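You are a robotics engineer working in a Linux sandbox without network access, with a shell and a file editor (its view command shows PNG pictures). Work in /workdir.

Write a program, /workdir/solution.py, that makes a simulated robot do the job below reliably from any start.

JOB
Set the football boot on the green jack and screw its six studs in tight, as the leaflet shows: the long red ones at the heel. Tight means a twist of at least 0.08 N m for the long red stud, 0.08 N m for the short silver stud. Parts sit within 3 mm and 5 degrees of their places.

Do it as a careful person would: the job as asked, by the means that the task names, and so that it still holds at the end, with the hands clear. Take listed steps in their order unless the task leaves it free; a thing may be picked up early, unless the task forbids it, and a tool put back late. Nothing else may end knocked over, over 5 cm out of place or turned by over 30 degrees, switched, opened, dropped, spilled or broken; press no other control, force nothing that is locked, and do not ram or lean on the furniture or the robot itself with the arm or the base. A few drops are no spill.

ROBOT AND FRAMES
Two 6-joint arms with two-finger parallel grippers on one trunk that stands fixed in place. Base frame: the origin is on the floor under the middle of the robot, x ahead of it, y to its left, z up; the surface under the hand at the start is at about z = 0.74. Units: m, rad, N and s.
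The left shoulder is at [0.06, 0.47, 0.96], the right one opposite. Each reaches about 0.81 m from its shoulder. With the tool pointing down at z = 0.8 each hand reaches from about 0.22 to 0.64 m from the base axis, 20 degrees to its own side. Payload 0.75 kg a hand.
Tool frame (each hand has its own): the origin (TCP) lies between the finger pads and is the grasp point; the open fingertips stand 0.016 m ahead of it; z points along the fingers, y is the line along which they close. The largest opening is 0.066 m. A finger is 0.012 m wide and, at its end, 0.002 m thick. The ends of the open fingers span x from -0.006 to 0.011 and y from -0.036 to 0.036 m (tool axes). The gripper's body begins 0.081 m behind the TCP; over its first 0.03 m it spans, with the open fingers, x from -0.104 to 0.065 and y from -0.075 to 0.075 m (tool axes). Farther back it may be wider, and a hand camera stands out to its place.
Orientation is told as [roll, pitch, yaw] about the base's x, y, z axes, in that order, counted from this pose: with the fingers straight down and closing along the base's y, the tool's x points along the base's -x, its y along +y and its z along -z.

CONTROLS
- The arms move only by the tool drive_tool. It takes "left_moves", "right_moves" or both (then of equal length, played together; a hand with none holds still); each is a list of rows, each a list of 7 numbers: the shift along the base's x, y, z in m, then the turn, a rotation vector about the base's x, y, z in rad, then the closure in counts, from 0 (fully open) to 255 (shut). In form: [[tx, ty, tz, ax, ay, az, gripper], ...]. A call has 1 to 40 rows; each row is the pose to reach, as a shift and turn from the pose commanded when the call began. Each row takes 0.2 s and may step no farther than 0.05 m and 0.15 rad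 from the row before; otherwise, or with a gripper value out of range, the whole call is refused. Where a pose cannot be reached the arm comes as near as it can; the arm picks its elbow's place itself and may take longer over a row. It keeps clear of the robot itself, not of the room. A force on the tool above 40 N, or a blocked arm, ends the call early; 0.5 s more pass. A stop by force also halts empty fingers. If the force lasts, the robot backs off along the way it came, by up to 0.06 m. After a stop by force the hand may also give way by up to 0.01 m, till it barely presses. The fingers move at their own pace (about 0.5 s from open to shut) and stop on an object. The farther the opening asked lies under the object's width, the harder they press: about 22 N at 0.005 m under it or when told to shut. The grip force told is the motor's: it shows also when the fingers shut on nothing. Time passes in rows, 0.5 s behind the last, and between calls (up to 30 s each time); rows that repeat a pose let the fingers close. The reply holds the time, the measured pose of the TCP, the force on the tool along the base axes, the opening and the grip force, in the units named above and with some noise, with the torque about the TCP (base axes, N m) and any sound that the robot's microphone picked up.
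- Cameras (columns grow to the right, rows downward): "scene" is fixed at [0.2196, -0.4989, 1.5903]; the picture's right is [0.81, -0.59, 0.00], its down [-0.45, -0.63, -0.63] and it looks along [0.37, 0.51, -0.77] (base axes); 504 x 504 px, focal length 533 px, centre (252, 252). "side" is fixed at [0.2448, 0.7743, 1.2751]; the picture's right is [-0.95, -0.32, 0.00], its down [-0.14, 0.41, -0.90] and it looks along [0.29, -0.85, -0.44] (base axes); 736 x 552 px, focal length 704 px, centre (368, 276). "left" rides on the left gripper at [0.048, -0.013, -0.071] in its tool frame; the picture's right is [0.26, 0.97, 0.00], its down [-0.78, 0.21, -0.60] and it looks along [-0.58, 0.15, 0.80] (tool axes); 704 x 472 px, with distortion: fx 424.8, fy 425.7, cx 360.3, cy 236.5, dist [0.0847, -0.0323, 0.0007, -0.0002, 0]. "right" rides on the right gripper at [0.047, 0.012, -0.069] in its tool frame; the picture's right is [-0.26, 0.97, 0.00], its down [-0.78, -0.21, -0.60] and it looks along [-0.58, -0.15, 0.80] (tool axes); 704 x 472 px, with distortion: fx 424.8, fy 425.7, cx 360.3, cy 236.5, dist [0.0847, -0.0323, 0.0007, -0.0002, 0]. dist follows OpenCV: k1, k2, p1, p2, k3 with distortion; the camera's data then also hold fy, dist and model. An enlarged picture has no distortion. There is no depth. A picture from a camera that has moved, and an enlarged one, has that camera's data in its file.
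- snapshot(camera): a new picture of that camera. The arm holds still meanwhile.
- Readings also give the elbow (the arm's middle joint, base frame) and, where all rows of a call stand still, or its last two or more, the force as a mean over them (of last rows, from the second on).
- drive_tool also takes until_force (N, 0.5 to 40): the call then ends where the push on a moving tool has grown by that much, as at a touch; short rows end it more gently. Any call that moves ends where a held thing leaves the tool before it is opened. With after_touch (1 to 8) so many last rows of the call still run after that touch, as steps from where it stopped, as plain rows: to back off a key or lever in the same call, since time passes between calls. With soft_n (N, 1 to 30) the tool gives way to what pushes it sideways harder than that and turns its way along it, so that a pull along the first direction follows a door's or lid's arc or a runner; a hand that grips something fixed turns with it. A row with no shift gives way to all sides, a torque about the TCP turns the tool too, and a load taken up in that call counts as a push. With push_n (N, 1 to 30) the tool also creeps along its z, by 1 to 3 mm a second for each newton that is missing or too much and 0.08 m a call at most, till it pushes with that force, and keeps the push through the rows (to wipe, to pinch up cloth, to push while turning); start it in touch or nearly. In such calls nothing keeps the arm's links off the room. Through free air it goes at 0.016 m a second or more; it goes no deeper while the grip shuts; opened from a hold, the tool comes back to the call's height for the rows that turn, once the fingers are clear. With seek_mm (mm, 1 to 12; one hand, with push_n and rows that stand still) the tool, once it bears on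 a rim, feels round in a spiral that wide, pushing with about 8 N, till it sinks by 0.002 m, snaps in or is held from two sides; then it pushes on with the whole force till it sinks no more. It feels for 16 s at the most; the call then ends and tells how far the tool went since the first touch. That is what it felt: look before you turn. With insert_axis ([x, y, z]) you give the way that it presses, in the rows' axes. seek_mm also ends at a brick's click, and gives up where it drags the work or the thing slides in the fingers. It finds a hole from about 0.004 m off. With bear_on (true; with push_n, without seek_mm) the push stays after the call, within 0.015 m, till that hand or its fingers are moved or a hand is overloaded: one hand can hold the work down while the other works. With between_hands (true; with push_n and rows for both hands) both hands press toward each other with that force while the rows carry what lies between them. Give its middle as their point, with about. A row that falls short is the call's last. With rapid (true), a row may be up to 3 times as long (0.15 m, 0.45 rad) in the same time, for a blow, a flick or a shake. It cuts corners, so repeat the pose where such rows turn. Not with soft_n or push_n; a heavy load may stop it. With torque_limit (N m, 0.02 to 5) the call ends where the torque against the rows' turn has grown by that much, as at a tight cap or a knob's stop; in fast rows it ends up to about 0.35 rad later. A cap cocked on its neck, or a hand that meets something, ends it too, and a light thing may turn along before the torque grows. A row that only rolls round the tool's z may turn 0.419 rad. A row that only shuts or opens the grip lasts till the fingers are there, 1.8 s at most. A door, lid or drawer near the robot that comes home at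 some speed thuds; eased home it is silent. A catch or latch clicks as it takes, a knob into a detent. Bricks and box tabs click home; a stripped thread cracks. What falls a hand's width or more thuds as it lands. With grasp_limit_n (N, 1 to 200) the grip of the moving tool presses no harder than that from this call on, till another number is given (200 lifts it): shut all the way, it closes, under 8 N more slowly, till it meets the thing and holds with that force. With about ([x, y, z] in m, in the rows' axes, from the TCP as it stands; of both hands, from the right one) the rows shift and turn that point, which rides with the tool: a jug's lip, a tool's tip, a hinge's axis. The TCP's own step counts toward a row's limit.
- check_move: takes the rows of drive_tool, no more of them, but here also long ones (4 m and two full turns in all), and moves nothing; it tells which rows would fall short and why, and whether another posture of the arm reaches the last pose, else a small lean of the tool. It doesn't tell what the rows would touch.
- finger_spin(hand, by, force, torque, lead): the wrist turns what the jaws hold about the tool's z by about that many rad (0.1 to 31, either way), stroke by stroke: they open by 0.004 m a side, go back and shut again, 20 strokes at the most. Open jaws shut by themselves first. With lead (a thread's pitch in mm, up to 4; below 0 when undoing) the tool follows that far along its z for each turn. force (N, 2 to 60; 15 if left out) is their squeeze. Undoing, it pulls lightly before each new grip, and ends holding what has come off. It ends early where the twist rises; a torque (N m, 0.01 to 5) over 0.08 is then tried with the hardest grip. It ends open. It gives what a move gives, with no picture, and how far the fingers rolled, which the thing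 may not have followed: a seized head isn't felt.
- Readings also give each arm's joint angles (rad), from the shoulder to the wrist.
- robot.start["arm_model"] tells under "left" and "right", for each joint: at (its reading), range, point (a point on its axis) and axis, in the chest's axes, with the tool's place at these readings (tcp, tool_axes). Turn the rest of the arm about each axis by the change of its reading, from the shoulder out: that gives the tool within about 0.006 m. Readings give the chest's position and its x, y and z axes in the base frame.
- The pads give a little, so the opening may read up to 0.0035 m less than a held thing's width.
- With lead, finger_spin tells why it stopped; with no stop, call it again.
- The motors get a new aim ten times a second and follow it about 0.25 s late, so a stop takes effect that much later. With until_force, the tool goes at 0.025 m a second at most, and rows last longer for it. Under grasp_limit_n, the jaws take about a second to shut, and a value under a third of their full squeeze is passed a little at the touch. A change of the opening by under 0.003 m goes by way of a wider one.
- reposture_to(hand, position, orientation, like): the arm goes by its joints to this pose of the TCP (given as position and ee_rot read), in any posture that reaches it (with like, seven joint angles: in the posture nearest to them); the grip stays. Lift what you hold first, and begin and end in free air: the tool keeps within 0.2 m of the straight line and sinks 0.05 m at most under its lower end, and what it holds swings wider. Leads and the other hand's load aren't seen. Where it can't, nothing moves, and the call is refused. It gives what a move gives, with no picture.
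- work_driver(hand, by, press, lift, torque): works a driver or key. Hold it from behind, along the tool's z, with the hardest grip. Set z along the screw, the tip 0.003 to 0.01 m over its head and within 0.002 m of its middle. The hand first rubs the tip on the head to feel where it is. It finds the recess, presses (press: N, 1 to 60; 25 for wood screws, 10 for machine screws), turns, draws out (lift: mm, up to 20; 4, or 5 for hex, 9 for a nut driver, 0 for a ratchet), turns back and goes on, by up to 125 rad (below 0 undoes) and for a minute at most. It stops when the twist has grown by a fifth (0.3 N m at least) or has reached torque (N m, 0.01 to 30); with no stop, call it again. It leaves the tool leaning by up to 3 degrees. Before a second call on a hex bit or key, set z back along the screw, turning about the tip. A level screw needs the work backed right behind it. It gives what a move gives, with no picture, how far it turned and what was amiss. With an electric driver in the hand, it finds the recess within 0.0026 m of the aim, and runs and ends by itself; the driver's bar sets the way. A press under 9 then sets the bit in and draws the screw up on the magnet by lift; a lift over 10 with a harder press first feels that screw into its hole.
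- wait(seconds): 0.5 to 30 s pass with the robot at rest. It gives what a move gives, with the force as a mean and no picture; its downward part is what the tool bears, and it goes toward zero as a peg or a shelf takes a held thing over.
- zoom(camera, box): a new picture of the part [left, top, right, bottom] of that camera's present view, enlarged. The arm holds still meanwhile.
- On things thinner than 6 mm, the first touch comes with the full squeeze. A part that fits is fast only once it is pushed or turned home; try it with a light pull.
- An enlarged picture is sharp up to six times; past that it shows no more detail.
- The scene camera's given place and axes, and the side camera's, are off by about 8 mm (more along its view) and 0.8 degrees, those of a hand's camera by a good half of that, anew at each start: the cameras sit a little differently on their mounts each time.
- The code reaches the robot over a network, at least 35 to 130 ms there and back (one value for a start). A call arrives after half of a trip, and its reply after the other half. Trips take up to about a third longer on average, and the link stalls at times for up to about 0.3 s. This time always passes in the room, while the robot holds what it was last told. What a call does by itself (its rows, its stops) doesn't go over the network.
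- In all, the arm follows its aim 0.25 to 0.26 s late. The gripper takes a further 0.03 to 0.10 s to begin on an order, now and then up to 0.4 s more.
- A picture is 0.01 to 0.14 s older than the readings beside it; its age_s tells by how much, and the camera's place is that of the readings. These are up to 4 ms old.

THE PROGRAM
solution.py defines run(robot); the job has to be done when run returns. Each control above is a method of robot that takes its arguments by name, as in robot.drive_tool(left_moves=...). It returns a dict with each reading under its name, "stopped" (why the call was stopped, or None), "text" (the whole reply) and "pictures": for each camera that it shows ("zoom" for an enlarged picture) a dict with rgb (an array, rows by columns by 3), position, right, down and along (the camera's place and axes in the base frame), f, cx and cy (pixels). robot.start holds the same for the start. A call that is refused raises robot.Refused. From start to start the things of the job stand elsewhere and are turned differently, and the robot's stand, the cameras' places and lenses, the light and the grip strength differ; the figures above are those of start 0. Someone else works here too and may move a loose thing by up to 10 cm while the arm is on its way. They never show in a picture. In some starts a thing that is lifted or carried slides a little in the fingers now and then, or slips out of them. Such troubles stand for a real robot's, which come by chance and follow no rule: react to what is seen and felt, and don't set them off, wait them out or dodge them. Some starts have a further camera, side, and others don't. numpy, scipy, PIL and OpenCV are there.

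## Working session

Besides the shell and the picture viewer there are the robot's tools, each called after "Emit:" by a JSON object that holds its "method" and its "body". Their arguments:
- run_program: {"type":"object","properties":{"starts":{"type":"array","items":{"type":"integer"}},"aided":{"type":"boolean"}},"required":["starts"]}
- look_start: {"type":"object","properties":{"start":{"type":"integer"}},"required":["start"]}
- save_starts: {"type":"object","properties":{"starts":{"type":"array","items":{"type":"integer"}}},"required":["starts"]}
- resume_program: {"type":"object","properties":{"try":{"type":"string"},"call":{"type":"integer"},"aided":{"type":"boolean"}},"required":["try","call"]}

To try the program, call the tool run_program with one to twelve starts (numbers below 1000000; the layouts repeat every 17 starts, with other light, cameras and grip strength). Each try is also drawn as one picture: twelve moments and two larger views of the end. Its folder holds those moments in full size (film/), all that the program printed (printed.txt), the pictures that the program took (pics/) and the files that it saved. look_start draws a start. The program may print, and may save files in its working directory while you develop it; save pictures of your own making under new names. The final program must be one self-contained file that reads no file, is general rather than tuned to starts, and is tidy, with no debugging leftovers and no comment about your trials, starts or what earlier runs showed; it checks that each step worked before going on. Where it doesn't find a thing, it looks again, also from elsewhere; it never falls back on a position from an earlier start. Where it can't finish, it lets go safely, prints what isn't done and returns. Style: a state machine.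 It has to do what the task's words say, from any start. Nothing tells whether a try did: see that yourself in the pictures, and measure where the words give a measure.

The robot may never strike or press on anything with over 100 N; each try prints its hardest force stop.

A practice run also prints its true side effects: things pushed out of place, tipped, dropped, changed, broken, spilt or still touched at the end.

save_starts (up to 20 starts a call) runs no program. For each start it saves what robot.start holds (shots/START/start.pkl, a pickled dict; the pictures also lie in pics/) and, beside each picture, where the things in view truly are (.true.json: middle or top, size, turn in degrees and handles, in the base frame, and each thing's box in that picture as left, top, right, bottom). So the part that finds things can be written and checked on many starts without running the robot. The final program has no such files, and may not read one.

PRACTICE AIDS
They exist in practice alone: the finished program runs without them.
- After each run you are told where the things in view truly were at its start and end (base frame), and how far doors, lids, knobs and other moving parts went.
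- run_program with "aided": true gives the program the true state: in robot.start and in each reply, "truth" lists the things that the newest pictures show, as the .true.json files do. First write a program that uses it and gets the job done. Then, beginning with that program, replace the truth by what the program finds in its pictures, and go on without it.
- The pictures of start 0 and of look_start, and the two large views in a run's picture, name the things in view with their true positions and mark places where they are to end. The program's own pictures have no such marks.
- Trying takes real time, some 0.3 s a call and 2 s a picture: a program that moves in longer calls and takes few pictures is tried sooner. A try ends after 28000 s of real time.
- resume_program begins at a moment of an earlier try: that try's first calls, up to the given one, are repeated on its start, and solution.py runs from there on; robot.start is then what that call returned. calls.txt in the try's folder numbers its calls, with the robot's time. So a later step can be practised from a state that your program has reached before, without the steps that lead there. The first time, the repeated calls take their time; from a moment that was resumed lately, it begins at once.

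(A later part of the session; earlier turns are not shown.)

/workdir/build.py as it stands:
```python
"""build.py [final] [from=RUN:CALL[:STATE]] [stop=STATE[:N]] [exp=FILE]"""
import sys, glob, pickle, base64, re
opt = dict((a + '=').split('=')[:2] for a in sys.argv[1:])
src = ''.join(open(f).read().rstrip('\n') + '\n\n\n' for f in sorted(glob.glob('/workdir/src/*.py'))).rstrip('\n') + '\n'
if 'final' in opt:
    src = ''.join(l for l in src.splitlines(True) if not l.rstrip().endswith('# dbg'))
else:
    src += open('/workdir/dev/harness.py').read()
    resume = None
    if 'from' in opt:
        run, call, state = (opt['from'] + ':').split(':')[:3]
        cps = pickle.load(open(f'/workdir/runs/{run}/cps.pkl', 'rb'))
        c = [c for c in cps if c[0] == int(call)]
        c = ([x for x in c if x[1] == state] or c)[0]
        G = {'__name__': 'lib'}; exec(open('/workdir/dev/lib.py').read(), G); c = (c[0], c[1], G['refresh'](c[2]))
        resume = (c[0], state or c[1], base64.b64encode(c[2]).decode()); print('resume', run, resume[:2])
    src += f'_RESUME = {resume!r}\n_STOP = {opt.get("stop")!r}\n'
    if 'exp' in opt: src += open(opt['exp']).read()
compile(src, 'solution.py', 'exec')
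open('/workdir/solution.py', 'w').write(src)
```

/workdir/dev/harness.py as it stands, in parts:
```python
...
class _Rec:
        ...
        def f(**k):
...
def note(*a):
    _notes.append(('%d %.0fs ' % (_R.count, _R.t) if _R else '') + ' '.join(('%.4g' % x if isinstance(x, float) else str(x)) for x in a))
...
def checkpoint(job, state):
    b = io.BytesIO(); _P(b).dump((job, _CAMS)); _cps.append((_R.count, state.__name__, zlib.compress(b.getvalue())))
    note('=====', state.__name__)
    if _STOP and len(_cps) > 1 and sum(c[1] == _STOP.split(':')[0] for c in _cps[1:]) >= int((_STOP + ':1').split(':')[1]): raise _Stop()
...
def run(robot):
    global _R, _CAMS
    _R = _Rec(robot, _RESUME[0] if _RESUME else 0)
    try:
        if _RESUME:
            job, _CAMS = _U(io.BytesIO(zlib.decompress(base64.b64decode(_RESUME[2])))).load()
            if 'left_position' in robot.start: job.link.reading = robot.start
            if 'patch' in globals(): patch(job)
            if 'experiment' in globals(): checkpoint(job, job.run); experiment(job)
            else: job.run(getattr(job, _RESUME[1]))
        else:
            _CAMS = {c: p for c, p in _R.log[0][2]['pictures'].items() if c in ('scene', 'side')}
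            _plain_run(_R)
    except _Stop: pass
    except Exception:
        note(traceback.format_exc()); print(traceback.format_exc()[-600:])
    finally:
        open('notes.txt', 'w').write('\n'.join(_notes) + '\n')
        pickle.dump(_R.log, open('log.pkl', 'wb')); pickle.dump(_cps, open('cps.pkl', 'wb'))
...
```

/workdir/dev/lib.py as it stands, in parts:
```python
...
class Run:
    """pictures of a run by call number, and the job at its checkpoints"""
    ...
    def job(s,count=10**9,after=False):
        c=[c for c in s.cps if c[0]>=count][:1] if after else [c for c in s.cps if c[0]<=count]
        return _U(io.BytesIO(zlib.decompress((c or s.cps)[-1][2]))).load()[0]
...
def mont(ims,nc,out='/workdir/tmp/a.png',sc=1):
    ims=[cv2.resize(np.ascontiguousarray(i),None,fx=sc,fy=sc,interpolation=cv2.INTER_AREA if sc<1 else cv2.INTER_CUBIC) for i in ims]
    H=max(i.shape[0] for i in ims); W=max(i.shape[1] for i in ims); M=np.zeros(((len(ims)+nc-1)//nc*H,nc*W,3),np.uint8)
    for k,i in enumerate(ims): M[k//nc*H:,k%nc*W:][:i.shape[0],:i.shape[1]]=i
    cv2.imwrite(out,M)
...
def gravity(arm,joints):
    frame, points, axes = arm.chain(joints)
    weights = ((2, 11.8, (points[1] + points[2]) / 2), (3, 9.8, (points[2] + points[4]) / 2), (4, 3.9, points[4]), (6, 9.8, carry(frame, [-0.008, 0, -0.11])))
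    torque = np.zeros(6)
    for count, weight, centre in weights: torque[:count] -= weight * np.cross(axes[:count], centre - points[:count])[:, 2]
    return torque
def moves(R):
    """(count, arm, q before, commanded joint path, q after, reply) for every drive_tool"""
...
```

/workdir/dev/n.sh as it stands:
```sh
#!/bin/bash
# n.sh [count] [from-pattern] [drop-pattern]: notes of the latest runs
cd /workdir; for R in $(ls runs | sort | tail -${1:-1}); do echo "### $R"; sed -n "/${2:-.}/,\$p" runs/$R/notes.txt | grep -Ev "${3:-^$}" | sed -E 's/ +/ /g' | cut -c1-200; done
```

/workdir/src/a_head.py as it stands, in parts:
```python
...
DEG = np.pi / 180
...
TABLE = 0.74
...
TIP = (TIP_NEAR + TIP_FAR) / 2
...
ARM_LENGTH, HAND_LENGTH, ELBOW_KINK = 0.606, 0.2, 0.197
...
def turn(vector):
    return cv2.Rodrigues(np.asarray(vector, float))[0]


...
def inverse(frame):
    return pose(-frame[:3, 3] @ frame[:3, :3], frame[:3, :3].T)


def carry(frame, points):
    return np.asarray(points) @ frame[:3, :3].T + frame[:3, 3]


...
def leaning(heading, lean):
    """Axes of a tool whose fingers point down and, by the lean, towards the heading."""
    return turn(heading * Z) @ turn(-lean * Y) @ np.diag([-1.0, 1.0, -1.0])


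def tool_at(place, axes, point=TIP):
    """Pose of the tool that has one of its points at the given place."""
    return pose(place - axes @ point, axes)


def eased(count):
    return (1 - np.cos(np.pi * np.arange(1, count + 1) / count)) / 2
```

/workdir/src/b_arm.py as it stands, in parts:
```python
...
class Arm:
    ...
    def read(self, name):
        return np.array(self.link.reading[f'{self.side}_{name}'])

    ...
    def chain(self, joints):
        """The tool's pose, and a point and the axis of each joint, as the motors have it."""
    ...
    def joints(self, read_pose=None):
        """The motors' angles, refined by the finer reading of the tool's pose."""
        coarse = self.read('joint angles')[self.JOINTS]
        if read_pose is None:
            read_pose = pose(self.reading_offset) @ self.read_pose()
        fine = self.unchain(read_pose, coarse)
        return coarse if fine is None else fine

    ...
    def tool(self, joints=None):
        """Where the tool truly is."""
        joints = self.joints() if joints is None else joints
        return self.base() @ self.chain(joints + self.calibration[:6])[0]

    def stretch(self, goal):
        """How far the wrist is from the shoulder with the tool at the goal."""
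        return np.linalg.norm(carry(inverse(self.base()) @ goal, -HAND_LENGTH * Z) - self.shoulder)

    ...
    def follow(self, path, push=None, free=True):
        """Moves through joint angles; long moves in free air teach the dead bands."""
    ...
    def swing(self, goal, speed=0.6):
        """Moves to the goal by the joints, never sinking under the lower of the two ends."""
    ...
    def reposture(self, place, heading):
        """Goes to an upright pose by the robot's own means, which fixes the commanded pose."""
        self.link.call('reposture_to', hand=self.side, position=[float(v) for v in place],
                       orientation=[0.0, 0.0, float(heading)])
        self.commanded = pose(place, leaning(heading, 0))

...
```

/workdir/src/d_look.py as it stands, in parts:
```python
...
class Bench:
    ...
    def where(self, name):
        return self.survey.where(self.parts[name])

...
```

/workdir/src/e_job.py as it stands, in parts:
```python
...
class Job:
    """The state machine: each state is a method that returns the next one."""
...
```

```bash
cd /workdir && cat > tmp/t1.py <<'E'
exec(open('/workdir/dev/lib.py').read())
D=[]
for n in sorted(os.listdir('runs')):
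    if not n.startswith('033'): continue
    R=Run(n); job=R.job(); g=[c[0] for c in R.cps if c[1]=='grip_boot'][-1]; s=''
    for count,a,q0,qc,q1,r in moves(R):
        st=np.linalg.norm(carry(a.chain(q1)[0],-HAND_LENGTH*Z)-a.shoulder); F=np.linalg.norm(r[a.side+'_ft_force']); D.append((st,F))
        b=getattr(job,a.side)
        if g<count<=g+3: s+=' %.3f/%.3f(F%.0f gap %.1f %.0fN)'%(st,b.stretch(b.tool(q1)),F,1000*r['left_finger_gap'],r['left_grasp_force'])
    print(n,s,job.left.calibration[:9]*1000,job.right.calibration[2]*1000)
D=np.array(D)
for lo in np.arange(.54,.605,.005):
    m=(D[:,0]>=lo)&(D[:,0]<lo+.005)
    if m.any(): print('%.3f'%lo,m.sum(),D[m,1].max().round(1))
E
python tmp/t1.py
```

```text
033_start1  0.551/0.550(F5 gap 62.3 33N) 0.555/0.554(F25 gap 62.0 32N) 0.564/0.563(F5 gap 61.9 32N) [-3.61  2.28  7.96  5.56 21.71 34.49  0.61  1.83  1.68] -0.2689499153924267
033_start10  0.483/0.484(F2 gap 62.2 33N) 0.486/0.488(F11 gap 61.2 31N) 0.499/0.500(F10 gap 61.2 31N) [  3.75   8.68  -8.6    0.91 -11.    53.16  -1.83   0.88   1.57] -1.3882862971369578
033_start3  0.367/0.364(F1 gap 62.2 29N) 0.371/0.368(F12 gap 62.2 29N) 0.389/0.386(F11 gap 62.2 29N) [-2.96 -0.82 11.71 15.66 -6.77  9.06  0.77 -0.36  2.35] 0.9939837825126635
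033_start4  0.366/0.366(F4 gap 62.6 25N) 0.371/0.370(F11 gap 61.8 23N) 0.388/0.388(F12 gap 61.8 22N) [  1.93   6.32   0.47 -10.77  -7.59 -27.81  -0.58  -1.55   2.38] 5.659149732648296
033_start6  0.444/0.444(F1 gap 62.5 25N) 0.448/0.449(F12 gap 61.5 22N) 0.462/0.462(F11 gap 61.5 23N) [  2.62  -0.3   -2.65   4.41 -25.12  45.28  -2.32   2.48  -0.03] -5.960131242428995
033_start7  0.471/0.470(F7 gap 62.4 33N) 0.474/0.473(F12 gap 61.6 30N) 0.487/0.486(F12 gap 61.6 30N) [ 10.97   1.43   5.25 -45.55  33.2    4.16   1.95  -3.23   1.17] -6.009902427957036
033_start8  0.464/0.464(F5 gap 62.3 33N) 0.470/0.470(F12 gap 61.2 30N) 0.483/0.483(F12 gap 61.2 30N) [-37.18  -3.12  -0.06  96.04 -20.72 -85.72   0.54   4.25   0.72] -5.540144739614786
033_start9  0.459/0.459(F2 gap 62.6 33N) 0.464/0.464(F11 gap 62.4 33N) 0.479/0.479(F11 gap 62.4 33N) [ -6.03   3.61  -1.41  15.46 -11.83  33.77   0.37  -0.63   1.64] -0.02445422234522499
0.540 8 12.1
0.545 7 13.9
0.550 18 24.6
0.555 14 14.5
0.560 16 15.1
0.565 36 20.4
0.570 32 32.2
0.575 29 26.7
0.580 4 18.2
```

```bash
cd /workdir && cat > tmp/t1.py <<'E'
exec(open('/workdir/dev/lib.py').read())
for n in sorted(os.listdir('runs')):
    if not n.startswith(('033','030')): continue
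    R=Run(n); job=R.job(); T={'left':[],'right':[]}
    for count,a,q0,qc,q1,r in moves(R):
        fr,p,ax=a.chain(q1); J=np.vstack([np.cross(ax,fr[:3,3]-p).T,ax.T]); t=J.T@np.r_[r[a.side+'_ft_force'],r[a.side+'_moment']]; T[a.side].append(t)
        if n=='033_start1' and count>42: print(count,q1,t,r['left_ft_force'],r['left_moment'])
    print(n,[np.percentile(np.abs(v),92,axis=0) for v in T.values() if v])
E
python tmp/t1.py
```

```text
030_start0 [array([1.56, 1.18, 2.5 , 0.24, 1.9 , 0.08])]
43 [ 0.07  0.88  1.05  0.84  1.21 -2.3 ] [-1.45 -0.58 -1.73  0.12 -1.52 -0.03] [7.3, 0.2, -0.4] [0.11, -0.06, 0.03]
44 [ 0.07  0.88  1.05  0.85  1.21 -2.3 ] [-0.75 -0.42 -1.34  0.08 -1.28 -0.04] [5.4, -0.6, -0.5] [0.2, -0.16, 0.12]
45 [ 0.07  0.88  1.03  0.82  1.26 -2.26] [-2.31  7.84  0.66 -1.32 -4.03 -0.03] [17.6, -1.8, -17.1] [-0.01, -0.2, 0.16]
46 [ 0.07  0.87  0.94  0.79  1.35 -2.15] [-0.47  1.59  0.15 -0.22 -0.71  0.02] [4.1, -0.3, -3.1] [-0.07, 0.12, -0.09]
033_start1 [array([1.95, 1.64, 3.25, 0.48, 2.64, 0.05]), array([0.16, 0.88, 2.35, 0.11, 1.78, 0.04])]
033_start10 [array([1.5 , 4.57, 2.61, 0.61, 1.99, 0.06]), array([0.28, 1.71, 3.11, 0.17, 2.13, 0.03])]
033_start3 [array([1.07, 5.23, 3.15, 0.43, 1.93, 0.08]), array([0.49, 1.3 , 2.47, 0.16, 2.1 , 0.04])]
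033_start4 [array([0.8 , 3.86, 2.95, 0.32, 1.87, 0.07]), array([0.23, 0.66, 2.41, 0.18, 1.76, 0.04])]
033_start6 [array([1.19, 4.79, 2.92, 0.61, 1.97, 0.06]), array([0.28, 0.72, 2.62, 0.19, 1.78, 0.02])]
033_start7 [array([1.22, 4.43, 3.82, 0.65, 2.53, 0.08]), array([0.34, 1.1 , 2.91, 0.16, 2.16, 0.05])]
033_start8 [array([1.11, 5.33, 4.26, 0.61, 2.32, 0.09]), array([0.47, 1.19, 3.07, 0.22, 2.26, 0.05])]
033_start9 [array([1.27, 4.65, 2.62, 0.62, 2.06, 0.07]), array([0.38, 0.77, 2.57, 0.16, 1.71, 0.04])]
```

```bash
cd /workdir && python -c "
import cv2
i=cv2.imread('runs/033_start1/film.png'); print(i.shape); cv2.imwrite('tmp/a.png',i)"; tail -5 runs/033_start1/calls.txt | cut -c1-200
```

```text
(1000, 1280, 3)
42 69.6 s drive_tool
43 71.1 s drive_tool
44 72.3 s drive_tool
45 75.1 s drive_tool
46 77.2 s drive_tool
```

View /workdir/tmp/a.png

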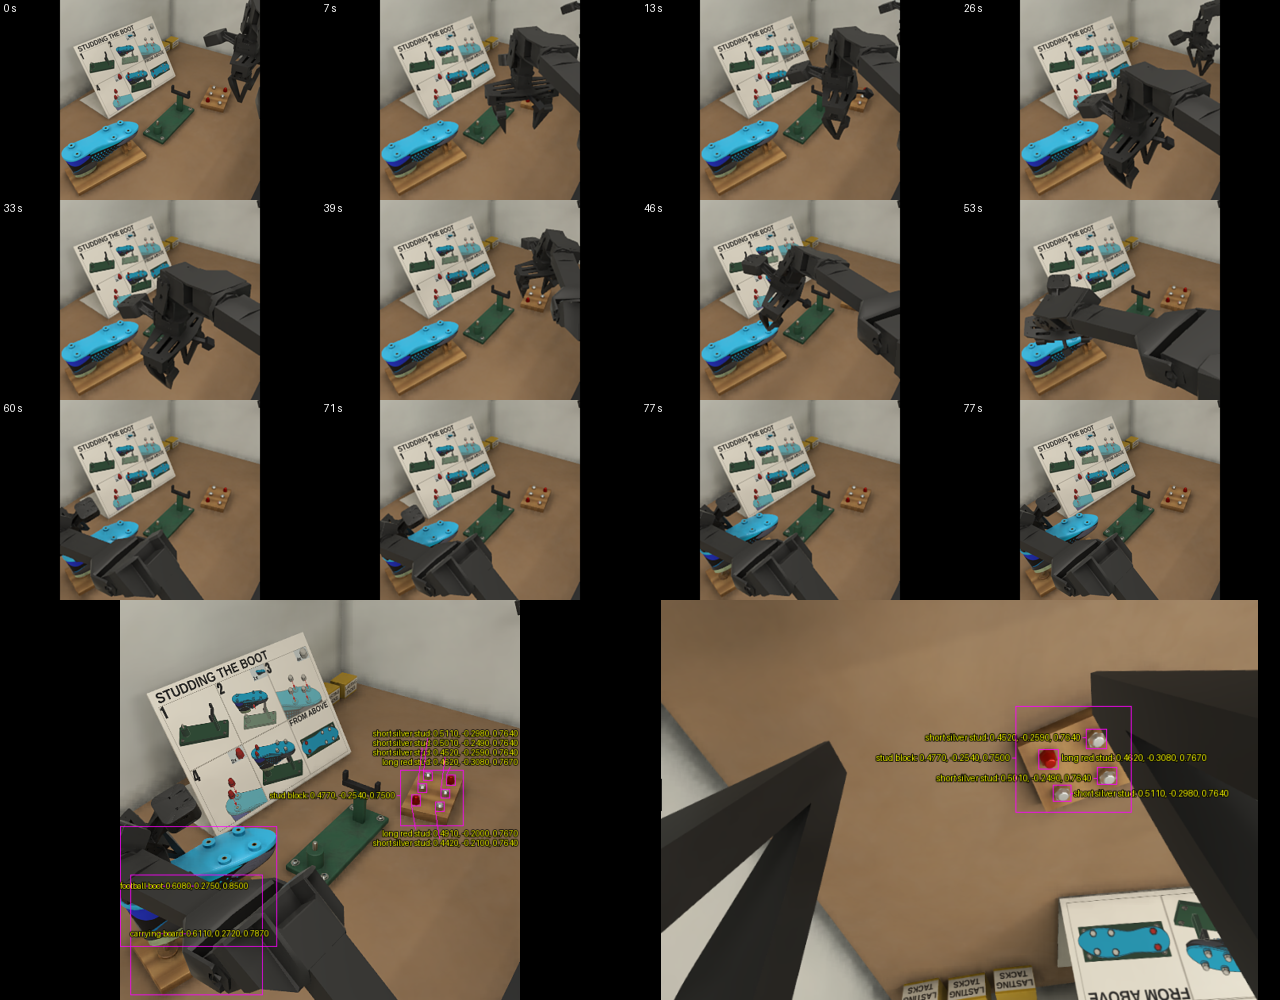

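```bash
cd /workdir && cat > tmp/t1.py <<'E'
exec(open('/workdir/dev/lib.py').read())
for n in sorted(os.listdir('runs')):
    if not n.startswith(('033')): continue
    R=Run(n); g=[c[0] for c in R.cps if c[1]=='grip_boot'][-1]; job=R.job(g); print(n); 
    for count,a,q0,qc,q1,r in moves(R):
        if g<=count<=g+3-(n!='033_start1'): print(' ',count,carry(inverse(job.bench.where('boot'))@job.left.tool(q1),TIP)*1000,r['left_ft_force'],[(t['centre'],t['yaw'],t['tilt']) for t in r.get('truth',[]) if 'boot' in t['name'] or 'board' in t['name']])
E
python tmp/t1.py
```

```text
033_start1
  43 [ -6.44 -11.23 -25.02] [7.3, 0.2, -0.4] [([0.615, 0.272, 0.816], 162.0, 0), ([0.615, 0.271, 0.787], 162.0, 0)]
  44 [ -6.26 -11.12 -24.98] [5.4, -0.6, -0.5] [([0.615, 0.272, 0.816], 162.0, 0), ([0.615, 0.271, 0.787], 162.0, 0)]
  45 [ -2.33 -11.02 -16.55] [17.6, -1.8, -17.1] [([0.611, 0.272, 0.824], 161.0, 1), ([0.612, 0.272, 0.787], 163.0, 0)]
  46 [ -0.9  -12.93   8.27] [4.1, -0.3, -3.1] [([0.608, 0.275, 0.85], 161.0, 4), ([0.611, 0.272, 0.787], 163.0, 0)]
033_start10
  64 [ -5.72 -10.94 -24.14] [10.9, 0.1, -3.6] [([0.54, 0.284, 0.816], 162.0, 0), ([0.54, 0.284, 0.787], 162.0, 0)]
  65 [ -5.81 -10.86 -23.51] [1.8, -1.2, 0.0] [([0.54, 0.284, 0.816], 162.0, 0), ([0.54, 0.284, 0.787], 162.0, 0)]
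  66 [ -5.62 -11.67   6.75] [3.6, -1.3, -10.5] [([0.541, 0.283, 0.845], 163.0, 3), ([0.54, 0.284, 0.787], 162.0, 0)]
033_start3
  41 [ -6.27 -10.4  -23.99] [1.0, -0.2, 0.3] [([0.534, 0.265, 0.816], -147.0, 0), ([0.534, 0.265, 0.787], -147.0, 0)]
  42 [ -5.92 -10.25 -23.8 ] [-0.8, -0.1, 0.5] [([0.534, 0.265, 0.816], -147.0, 0), ([0.534, 0.265, 0.787], -147.0, 0)]
  43 [ -6.06 -10.59   4.34] [2.6, -1.4, -11.2] [([0.534, 0.265, 0.844], -148.0, 1), ([0.534, 0.265, 0.787], -147.0, 0)]
033_start4
  185 [ -6.68  -9.93 -23.93] [-4.6, 1.2, 3.5] [([0.538, 0.283, 0.816], -146.0, 0), ([0.538, 0.283, 0.787], -146.0, 0)]
  186 [ -7.41  -8.95 -23.51] [-3.9, 1.6, 0.6] [([0.54, 0.283, 0.816], -146.0, 0), ([0.539, 0.283, 0.787], -146.0, 0)]
  187 [-8.29 -8.47  5.22] [2.6, -1.4, -10.9] [([0.545, 0.28, 0.844], -147.0, 6), ([0.541, 0.283, 0.787], -146.0, 0)]
033_start6
  117 [ -5.46 -10.55 -23.77] [0.4, 0.2, -0.7] [([0.453, 0.211, 0.816], 150.0, 0), ([0.453, 0.211, 0.787], 150.0, 0)]
  118 [ -5.71 -10.57 -23.56] [-0.2, 0.7, 0.5] [([0.453, 0.211, 0.816], 150.0, 0), ([0.453, 0.211, 0.787], 150.0, 0)]
  119 [ -6.61 -11.53   7.77] [2.1, -0.8, -11.3] [([0.454, 0.207, 0.846], 150.0, 6), ([0.453, 0.21, 0.787], 150.0, 0)]
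033_start7
  38 [ -5.66  -9.88 -23.93] [-5.4, 0.7, 2.1] [([0.612, 0.259, 0.816], -167.0, 0), ([0.612, 0.259, 0.787], -167.0, 0)]
  39 [ -5.78  -9.92 -24.07] [-7.0, 1.4, 2.2] [([0.613, 0.259, 0.816], -167.0, 0), ([0.612, 0.259, 0.787], -167.0, 0)]
  40 [-6.55 -9.82  7.79] [3.5, -2.3, -11.3] [([0.615, 0.257, 0.846], -166.0, 3), ([0.614, 0.259, 0.787], -168.0, 0)]
033_start8
  38 [ -5.83 -10.86 -24.5 ] [8.1, -1.2, -2.7] [([0.497, 0.253, 0.816], 156.0, 0), ([0.497, 0.253, 0.787], 156.0, 0)]
  39 [ -5.83 -10.87 -24.29] [5.2, -0.1, -0.3] [([0.497, 0.253, 0.816], 156.0, 0), ([0.497, 0.253, 0.787], 156.0, 0)]
  40 [ -6.64 -11.26   5.1 ] [1.9, -0.9, -11.6] [([0.499, 0.25, 0.844], 157.0, 3), ([0.498, 0.252, 0.787], 156.0, 0)]
033_start9
  39 [ -5.22 -10.24 -24.58] [4.1, 0.3, -0.3] [([0.533, 0.267, 0.816], 169.0, 0), ([0.533, 0.267, 0.787], 169.0, 0)]
  40 [ -5.21 -10.36 -24.59] [2.0, 0.0, 0.2] [([0.533, 0.267, 0.816], 169.0, 0), ([0.533, 0.267, 0.787], 169.0, 0)]
  41 [ -6.03 -10.93   5.21] [2.7, -0.3, -10.7] [([0.534, 0.267, 0.845], 168.0, 0), ([0.533, 0.267, 0.787], 169.0, 0)]
```

```bash
cd /workdir && cat > tmp/t1.py <<'E'
exec(open('/workdir/dev/lib.py').read())
np.set_printoptions(precision=3)
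for n in ('033_start1','033_start9'):
    R=Run(n); g=[c[0] for c in R.cps if c[1]=='grip_boot'][-1]; job=R.job(g); print(n,job.left.limits.T); 
    for count,a,q0,qc,q1,r in moves(R):
        if g+1<count<=g+3: print(' ',count,q0,qc[-1],q1,r['left_ft_force'],r['left_moment'],r['left_joint angles'],r['left_elbow'],carry(a.tool(q1),-0.2*Z)); print([l for l in r['text'].split('\n') if not l.startswith(('left','right','chest'))])
ims=[cv2.imread(f) for f in sorted(glob.glob('shots/1/pics/*.png'))]; mont(ims,2)
E
python tmp/t1.py
```

```text
033_start1 [[-3.054 -1.815  0.035 -3.054 -1.833 -3.054]
 [ 3.054  1.222  3.107  3.054  2.199  3.054]]
  45 [ 0.07   0.884  1.05   0.848  1.213 -2.303] [ 0.071  0.787  1.002  0.838  1.262 -2.245] [ 0.07   0.879  1.025  0.823  1.258 -2.256] [17.6, -1.8, -17.1] [-0.01, -0.2, 0.16] [0.072, 0.88, 0.0, 1.021, 0.822, 1.258, -2.251] [0.329, 0.451, 1.1049] [0.611 0.431 1.007]
['time: 75.1']
  46 [ 0.07   0.879  1.025  0.823  1.258 -2.256] [ 0.069  0.719  0.902  0.809  1.374 -2.121] [ 0.069  0.874  0.941  0.787  1.353 -2.149] [4.1, -0.3, -3.1] [-0.07, 0.12, -0.09] [0.072, 0.876, 0.0, 0.934, 0.787, 1.354, -2.145] [0.3281, 0.451, 1.106] [0.618 0.432 1.034]
['time: 77.2', 'stops so far: 1, the hardest at 40 N', 'stopped in row 8 (left hand): the force on the tool passed its limit at 40 N (the readings are from after the stop); the commanded pose is now the measured one']
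033_start9 [[-3.054 -1.815  0.035 -3.054 -1.833 -3.054]
 [ 3.054  1.222  3.107  3.054  2.199  3.054]]
  41 [ 0.105  0.589  1.618  0.974  0.972 -2.437] [ 0.106  0.483  1.58   0.938  1.02  -2.36 ] [ 0.105  0.535  1.595  0.927  1.014 -2.368] [2.7, -0.3, -10.7] [0.05, -0.13, 0.19] [0.106, 0.532, 0.0, 1.597, 0.929, 1.012, -2.367] [0.263, 0.448, 1.188] [0.516 0.422 1.029]
['time: 65.5']
  42 [ 0.105  0.535  1.595  0.927  1.014 -2.368] [ 0.102  0.384  1.506  0.862  1.125 -2.203] [ 0.101  0.436  1.515  0.848  1.133 -2.208] [3.2, -0.6, -10.7] [0.0, -0.16, 0.2] [0.103, 0.435, 0.0, 1.52, 0.848, 1.129, -2.208] [0.2389, 0.451, 1.207] [0.517 0.424 1.095]
['time: 67.9']
```

View /workdir/tmp/a.png

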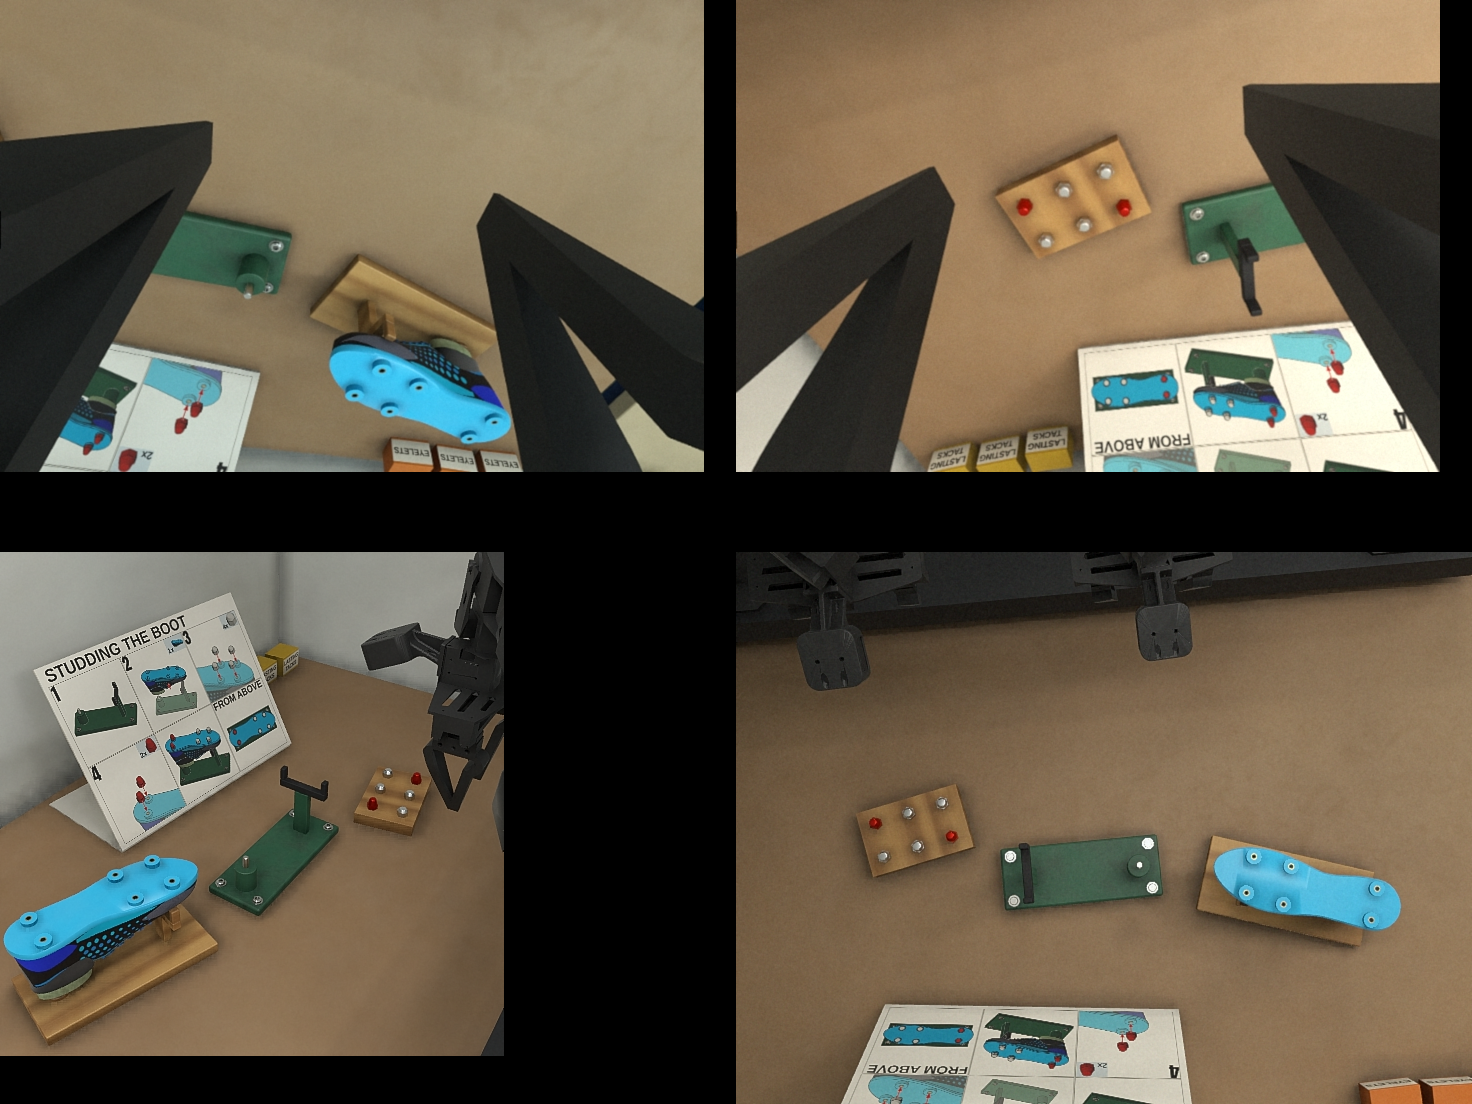

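```bash
cd /workdir && cat > tmp/t1.py <<'E'
exec(open('/workdir/dev/lib.py').read())
for n in sorted(os.listdir('runs')):
    if not n.startswith(('033')): continue
    R=Run(n); out={'left':[],'right':[]}
    for count,a,q0,qc,q1,r in moves(R):
        G=gravity(a,q1)[1]; d=(qc[-1]-q1)[1]*1000; s=np.sign(qc[-1][1]-qc[-5][1]) if len(qc)>6 else 0
        if n=='033_start1' and a.side=='left' and count>24: print(count,'q2 %.3f->%.3f G %.1f cmd-q %.1f'%(q0[1],q1[1],G,d),r['left_ft_force'])
        if s and abs(q1[1]-q0[1])>.03 and r[a.side+'_grasp_force']<5: out[a.side].append((s,d/G))
    print(n,R.log[0][2]['pictures']['scene']['position'],[[round(np.median([x[1] for x in v if x[0]==s] or [0]),2) for s in (1,-1)] for v in out.values()])
E
python tmp/t1.py | sed 's/np.float64//g'
```

```text
25 q2 0.680->0.299 G 9.8 cmd-q -27.5 [10.9, -3.7, 1.9]
27 q2 0.299->0.149 G 8.9 cmd-q -26.3 [8.8, -5.4, 2.1]
29 q2 0.149->0.509 G 11.6 cmd-q -4.1 [-11.0, 4.7, -4.8]
31 q2 0.509->0.180 G 8.9 cmd-q -28.1 [8.2, -1.0, 0.4]
33 q2 0.180->0.697 G 12.4 cmd-q -3.7 [-9.9, -0.2, 0.1]
35 q2 0.697->0.793 G 12.9 cmd-q -4.0 [-9.6, 0.4, 0.3]
37 q2 0.793->0.901 G 13.3 cmd-q -5.4 [-12.3, 0.4, 1.3]
38 q2 0.901->0.885 G 13.2 cmd-q -38.2 [14.3, -0.7, -3.0]
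39 q2 0.885->0.885 G 13.2 cmd-q -21.4 [0.6, -0.2, -0.8]
40 q2 0.885->0.885 G 13.2 cmd-q -22.5 [-2.3, -0.2, -1.7]
41 q2 0.885->0.884 G 13.2 cmd-q -20.3 [-6.0, 0.1, -1.8]
42 q2 0.884->0.885 G 13.2 cmd-q -22.9 [5.8, 0.2, -1.2]
43 q2 0.885->0.884 G 13.2 cmd-q -21.1 [7.3, 0.2, -0.4]
44 q2 0.884->0.884 G 13.2 cmd-q -21.2 [5.4, -0.6, -0.5]
45 q2 0.884->0.879 G 13.2 cmd-q -92.0 [17.6, -1.8, -17.1]
46 q2 0.879->0.874 G 13.3 cmd-q -155.4 [4.1, -0.3, -3.1]
033_start1 [0.13 0.66 1.44] [[(-0.31), (-2.89)], [(-0.28), (-3.79)]]
033_start10 [0.42 0.7  1.52] [[(-0.61), (-3.08)], [(-0.33), (-3.62)]]
033_start3 [ 0.81 -0.44  1.55] [[(-0.23), (-2.59)], [(-0.87), (-3.81)]]
033_start4 [0.06 0.35 1.7 ] [[(-0.08), (-2.71)], [(-0.64), (-3.86)]]
033_start6 [0.41 0.69 1.4 ] [[(-0.4), (-3.18)], [(-0.42), (-3.32)]]
033_start7 [0.25 0.83 1.09] [[(-0.8), (-3.58)], [(-0.01), (-2.98)]]
033_start8 [ 0.7  -0.42  1.62] [[(-0.52), (-3.44)], [(-0.29), (-3.23)]]
033_start9 [ 0.33 -0.48  1.64] [[(-0.56), (-3.19)], [(-0.19), (-2.57)]]
```

```bash
cd /workdir && cat > tmp/t1.py <<'E'
exec(open('/workdir/dev/lib.py').read())
for n in sorted(os.listdir('runs')):
    if n<'014': continue
    try: R=Run(n); M=moves(R)
    except Exception as e: continue
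    out=[]
    for count,a,q0,qc,q1,r in M:
        def GG(q):
            f=a.chain(q)[0]; return gravity(a,q)[1]+(2*np.linalg.norm((carry(f,TIP)-a.shoulder)[:2]) if r[a.side+'_grasp_force']>5 and r[a.side+'_finger_gap']>.05 else 0)
        d=(qc[-1]-q1)[1]*1000
        if GG(q0)>13.3 and (q1[1]-q0[1]<-0.008 or d<-55): out.append((GG(q0),'%d%s G%.1f dq%.0f e%.0f'%(count,a.side[0],GG(q0),(q1[1]-q0[1])*1000,d)))
    print(n,[o[1] for o in sorted(out)[::-1][:6]])
E
python tmp/t1.py | sed 's/np.float64//g'
```

```text
014_start2 []
015_start2 []
016_start2 []
017_start0 []
018_start0 ['65l G15.7 dq0 e-58']
019_start2 []
020_start2 []
021_start2 []
022_start2 []
023_start0 ['76l G14.0 dq-141 e-17']
024_start0 ['79l G13.4 dq-1058 e-3', '90r G13.3 dq-1045 e-21']
025_start0 []
026_start0 []
027_start0 []
028_start0 ['241r G13.7 dq-18 e-19', '230r G13.7 dq-20 e-17', '162r G13.7 dq-19 e-14', '252r G13.7 dq-17 e-16', '235r G13.7 dq-21 e-13', '224r G13.7 dq-13 e-18']
029_start0 ['162r G13.6 dq-13 e-16', '152r G13.6 dq-12 e-16', '166r G13.6 dq-9 e-17', '170r G13.6 dq-16 e-12', '182r G13.6 dq-10 e-12']
030_start0 ['158r G13.7 dq-12 e-16', '246r G13.7 dq-12 e-13', '216r G13.6 dq-15 e-14', '242r G13.6 dq-9 e-16', '229r G13.6 dq-8 e-16', '210r G13.6 dq-11 e-13']
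031_start0 ['260r G13.7 dq-11 e-15', '255r G13.6 dq-94 e-46', '269r G13.6 dq-94 e-46', '276r G13.6 dq-85 e-51', '290r G13.6 dq-89 e-46', '262r G13.6 dq-86 e-48']
032_start0 ['250r G13.7 dq-11 e-15', '293r G13.6 dq-92 e-47', '277r G13.6 dq-12 e-12', '272r G13.6 dq-86 e-51', '286r G13.6 dq-87 e-48', '300r G13.6 dq-85 e-49']
033_start1 ['46l G14.4 dq-5 e-155', '45l G14.4 dq-6 e-92']
033_start10 ['72l G15.4 dq-6 e-85', '85l G14.0 dq-141 e-41', '87l G13.3 dq-164 e-38']
033_start3 ['62l G13.8 dq-135 e-41']
033_start4 ['193l G15.3 dq1 e-67', '210l G13.8 dq-141 e-33']
033_start6 ['125l G15.4 dq-6 e-91', '140l G13.9 dq-139 e-42', '142l G13.3 dq-179 e-37']
033_start7 ['59l G13.9 dq-141 e-39']
033_start8 ['46l G15.5 dq-4 e-75', '104l G14.2 dq-139 e-47', '106l G13.6 dq-340 e-34']
033_start9 ['47l G15.4 dq-4 e-81', '59l G13.9 dq-142 e-41']
```

```bash
cd /workdir
cat > tmp/x1.py <<'E'
def _plain_run(robot):
    job=Job(robot); checkpoint(job,job.done)
    for a in job.bench.arms: a.reposture([0.36, 0.4 * a.outward, TABLE + 0.3], 0)
    for a in job.bench.arms:
        s=''
        for reach,lean in ((.55,45),(.565,50),(.57,60),(.575,75),(.582,78)):
            h=-0.1*a.outward; g=tool_at(a.shoulder+turn(h*Z)@[np.sqrt(reach**2-.01),0,0.1],leaning(h,lean*DEG),-0.2*Z)
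            a.swing(g); q=a.joints(); a.follow([q+[0,.02*t,0,0,0,0] for t in eased(4)],free=False); q=a.joints(); e0=(a.joints(a.commanded)-q)[1]
            frame, points, axes = a.chain(q)
            G=sum(w*np.linalg.norm((c-a.shoulder)[:2]) for w,c in ((11.8,(points[1]+points[2])/2),(9.8,(points[2]+points[4])/2),(3.9,points[4]),(9.8,carry(frame,[-0.008,0,-0.11]))))
            a.follow([q-[0,.05*t,0,0,0,0] for t in eased(5)],free=False)
            s+=' G%.1f dq%.0f e%.0f/%.0f'%(G,(a.joints()-q)[1]*1000,e0*1000,(a.joints(a.commanded)-a.joints())[1]*1000)
        note(a.side,s)
E
python build.py exp=tmp/x1.py
```

```text
(no output)
```

Emit:
{"method": "run_program", "body": {"starts": [1,4,7], "aided": true}}

```text
start 1: the program ran to its end; ended at 22 s after 11 calls; force stops 0; side effects: none; picture: runs/034_start1/film.png
truly, at the start (base frame, m): football boot middle [0.615, 0.272, 0.816], turned 162.0 degrees; long red stud middle [0.462, -0.308, 0.767], turned -79.0 degrees; long red stud middle [0.491, -0.2, 0.767], turned -79.0 degrees; short silver stud middle [0.442, -0.21, 0.764], turned -79.0 degrees; short silver stud middle [0.452, -0.259, 0.764], turned -79.0 degrees; short silver stud middle [0.501, -0.249, 0.764], turned -79.0 degrees; short silver stud middle [0.511, -0.298, 0.764], turned -79.0 degrees; stud block middle [0.477, -0.254, 0.75], turned -79.0 degrees
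truly, at the end (base frame, m): football boot middle [0.615, 0.272, 0.816], turned 162.0 degrees; long red stud middle [0.462, -0.308, 0.767], turned -79.0 degrees; long red stud middle [0.491, -0.2, 0.767], turned -79.0 degrees; short silver stud middle [0.442, -0.21, 0.764], turned -79.0 degrees; short silver stud middle [0.452, -0.259, 0.764], turned -79.0 degrees; short silver stud middle [0.501, -0.249, 0.764], turned -79.0 degrees; short silver stud middle [0.511, -0.298, 0.764], turned -79.0 degrees; eyelet carton middle [0.92, 0.38, 0.762], turned -89.0 degrees; eyelet carton middle [0.925, 0.465, 0.762], turned -92.0 degrees; eyelet carton middle [0.92, 0.55, 0.762], turned -87.0 degrees; carrying board middle [0.615, 0.271, 0.787], turned 162.0 degrees; stud block middle [0.477, -0.254, 0.75], turned -79.0 degrees
Traceback (most recent call last):
  File "solution.py", line 1250, in run
    _plain_run(_R)
    ~~~~~~~~~~^^^^
  File "solution.py", line 1273, in _plain_run
    a.swing(g); q=a.joints(); a.follow([q+[0,.02*t,0,0,0,0] for t in eased(4)],free=False); q=a.joints(); e0=(a.joints(a.commanded)-q)[1]
    ~~~~~~~^^^
  File "solution.py", line 351, in swing
    raise Setback(f'the {self.side} hand cannot reach {goal[:3, 3].round(3)}')
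<run_path>.Setback: the left hand cannot reach [0.82 0.39 1.01]

start 4: the program ran to its end; ended at 22 s after 11 calls; force stops 0; side effects: none; picture: runs/034_start4/film.png
truly, at the start (base frame, m): football boot middle [0.538, 0.283, 0.816], turned -146.0 degrees; long red stud middle [0.427, -0.353, 0.767], turned -116.0 degrees; long red stud middle [0.516, -0.285, 0.767], turned -116.0 degrees; short silver stud middle [0.471, -0.263, 0.764], turned -116.0 degrees; short silver stud middle [0.449, -0.308, 0.764], turned -116.0 degrees; short silver stud middle [0.494, -0.33, 0.764], turned -116.0 degrees; short silver stud middle [0.472, -0.375, 0.764], turned -116.0 degrees; stud block middle [0.472, -0.319, 0.75], turned -116.0 degrees; carrying board middle [0.538, 0.283, 0.787], turned -146.0 degrees
truly, at the end (base frame, m): football boot middle [0.538, 0.283, 0.816], turned -146.0 degrees; long red stud middle [0.427, -0.353, 0.767], turned -116.0 degrees; long red stud middle [0.516, -0.285, 0.767], turned -116.0 degrees; short silver stud middle [0.471, -0.263, 0.764], turned -116.0 degrees; short silver stud middle [0.449, -0.308, 0.764], turned -116.0 degrees; short silver stud middle [0.494, -0.33, 0.764], turned -116.0 degrees; short silver stud middle [0.472, -0.375, 0.764], turned -116.0 degrees; eyelet carton middle [0.92, 0.38, 0.762], turned -89.0 degrees; eyelet carton middle [0.925, 0.465, 0.762], turned -92.0 degrees; eyelet carton middle [0.92, 0.55, 0.762], turned -87.0 degrees; stud block middle [0.472, -0.319, 0.75], turned -116.0 degrees; leaflet middle [0.807, 0.092, 0.873], turned -77.0 degrees; carrying board middle [0.538, 0.283, 0.787], turned -146.0 degrees
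Traceback (most recent call last):
  File "solution.py", line 1250, in run
    _plain_run(_R)
    ~~~~~~~~~~^^^^
  File "solution.py", line 1273, in _plain_run
    a.swing(g); q=a.joints(); a.follow([q+[0,.02*t,0,0,0,0] for t in eased(4)],free=False); q=a.joints(); e0=(a.joints(a.commanded)-q)[1]
    ~~~~~~~^^^
  File "solution.py", line 351, in swing
    raise Setback(f'the {self.side} hand cannot reach {goal[:3, 3].round(3)}')
<run_path>.Setback: the left hand cannot reach [0.82 0.39 1.01]

start 7: the program ran to its end; ended at 22 s after 11 calls; force stops 0; side effects: none; picture: runs/034_start7/film.png
truly, at the start (base frame, m): football boot middle [0.612, 0.259, 0.816], turned -167.0 degrees; long red stud middle [0.511, -0.374, 0.767], turned -78.0 degrees; long red stud middle [0.54, -0.266, 0.767], turned -78.0 degrees; short silver stud middle [0.491, -0.276, 0.764], turned -78.0 degrees; short silver stud middle [0.501, -0.325, 0.764], turned -78.0 degrees; short silver stud middle [0.55, -0.315, 0.764], turned -78.0 degrees; short silver stud middle [0.56, -0.364, 0.764], turned -78.0 degrees; stud block middle [0.526, -0.32, 0.75], turned -78.0 degrees
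truly, at the end (base frame, m): football boot middle [0.612, 0.259, 0.816], turned -167.0 degrees; long red stud middle [0.511, -0.374, 0.767], turned -78.0 degrees; long red stud middle [0.54, -0.266, 0.767], turned -78.0 degrees; short silver stud middle [0.491, -0.276, 0.764], turned -78.0 degrees; short silver stud middle [0.501, -0.325, 0.764], turned -78.0 degrees; short silver stud middle [0.55, -0.315, 0.764], turned -78.0 degrees; short silver stud middle [0.56, -0.364, 0.764], turned -78.0 degrees; eyelet carton middle [0.92, 0.38, 0.762], turned -89.0 degrees; eyelet carton middle [0.925, 0.465, 0.762], turned -92.0 degrees; eyelet carton middle [0.92, 0.55, 0.762], turned -87.0 degrees; carrying board middle [0.612, 0.259, 0.787], turned -167.0 degrees; stud block middle [0.526, -0.32, 0.75], turned -78.0 degrees
Traceback (most recent call last):
  File "solution.py", line 1250, in run
    _plain_run(_R)
    ~~~~~~~~~~^^^^
  File "solution.py", line 1273, in _plain_run
    a.swing(g); q=a.joints(); a.follow([q+[0,.02*t,0,0,0,0] for t in eased(4)],free=False); q=a.joints(); e0=(a.joints(a.commanded)-q)[1]
    ~~~~~~~^^^
  File "solution.py", line 351, in swing
    raise Setback(f'the {self.side} hand cannot reach {goal[:3, 3].round(3)}')
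<run_path>.Setback: the left hand cannot reach [0.81 0.39 1.01]
```

```bash
cd /workdir && dev/n.sh 3
```

```text
### 034_start1
0 0s ===== done
11 22s Traceback (most recent call last):
 File "solution.py", line 1250, in run
 _plain_run(_R)
 ~~~~~~~~~~^^^^
 File "solution.py", line 1273, in _plain_run
 a.swing(g); q=a.joints(); a.follow([q+[0,.02*t,0,0,0,0] for t in eased(4)],free=False); q=a.joints(); e0=(a.joints(a.commanded)-q)[1]
 ~~~~~~~^^^
 File "solution.py", line 351, in swing
 raise Setback(f'the {self.side} hand cannot reach {goal[:3, 3].round(3)}')
<run_path>.Setback: the left hand cannot reach [0.82 0.39 1.01]
### 034_start4
0 0s ===== done
11 22s Traceback (most recent call last):
 File "solution.py", line 1250, in run
 _plain_run(_R)
 ~~~~~~~~~~^^^^
 File "solution.py", line 1273, in _plain_run
 a.swing(g); q=a.joints(); a.follow([q+[0,.02*t,0,0,0,0] for t in eased(4)],free=False); q=a.joints(); e0=(a.joints(a.commanded)-q)[1]
 ~~~~~~~^^^
 File "solution.py", line 351, in swing
 raise Setback(f'the {self.side} hand cannot reach {goal[:3, 3].round(3)}')
<run_path>.Setback: the left hand cannot reach [0.82 0.39 1.01]
### 034_start7
0 0s ===== done
11 22s Traceback (most recent call last):
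 File "solution.py", line 1250, in run
 _plain_run(_R)
 ~~~~~~~~~~^^^^
 File "solution.py", line 1273, in _plain_run
 a.swing(g); q=a.joints(); a.follow([q+[0,.02*t,0,0,0,0] for t in eased(4)],free=False); q=a.joints(); e0=(a.joints(a.commanded)-q)[1]
 ~~~~~~~^^^
 File "solution.py", line 351, in swing
 raise Setback(f'the {self.side} hand cannot reach {goal[:3, 3].round(3)}')
<run_path>.Setback: the left hand cannot reach [0.81 0.39 1.01]
```

```bash
cd /workdir && cat > tmp/t1.py <<'E'
exec(open('/workdir/dev/lib.py').read())
for n in sorted(os.listdir('runs')):
    if n<'034': continue
    R=Run(n); print(n,[ 'G%.1f dq%.0f e%.0f'%(gravity(a,q0)[1],(q1[1]-q0[1])*1000,(qc[-1]-q1)[1]*1000) for count,a,q0,qc,q1,r in moves(R)][1:])
E
python tmp/t1.py; sed -i 's/((.55,45),(.565,50),(.57,60),(.575,75),(.582,78))/((.57,58),(.575,68),(.584,85))/; s/leaning(h,lean\*DEG),-0.2/leaning(h+0.25*a.outward,lean*DEG),-0.2/' tmp/x1.py; sed -i 's/print(traceback.format_exc()\[-600:\])/print(traceback.format_exc()[-150:])/' dev/harness.py; python build.py exp=tmp/x1.py
```

```text
034_start1 ['G13.4 dq22 e-7', 'G13.5 dq-44 e-46', 'G13.4 dq97 e-8', 'G13.9 dq23 e-10', 'G14.0 dq-50 e-41', 'G13.8 dq50 e-8', 'G14.1 dq21 e-9', 'G14.2 dq-53 e-39']
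034_start4 ['G13.5 dq17 e-5', 'G13.5 dq-49 e-41', 'G13.3 dq94 e-4', 'G13.9 dq24 e-10', 'G13.9 dq-45 e-46', 'G13.8 dq47 e-2', 'G14.1 dq18 e-3', 'G14.1 dq-46 e-46']
034_start7 ['G13.4 dq20 e-6', 'G13.5 dq-48 e-42', 'G13.3 dq100 e-8', 'G13.9 dq22 e-10', 'G14.0 dq-47 e-44', 'G13.8 dq57 e-17', 'G14.2 dq20 e-11', 'G14.2 dq-44 e-47']
```

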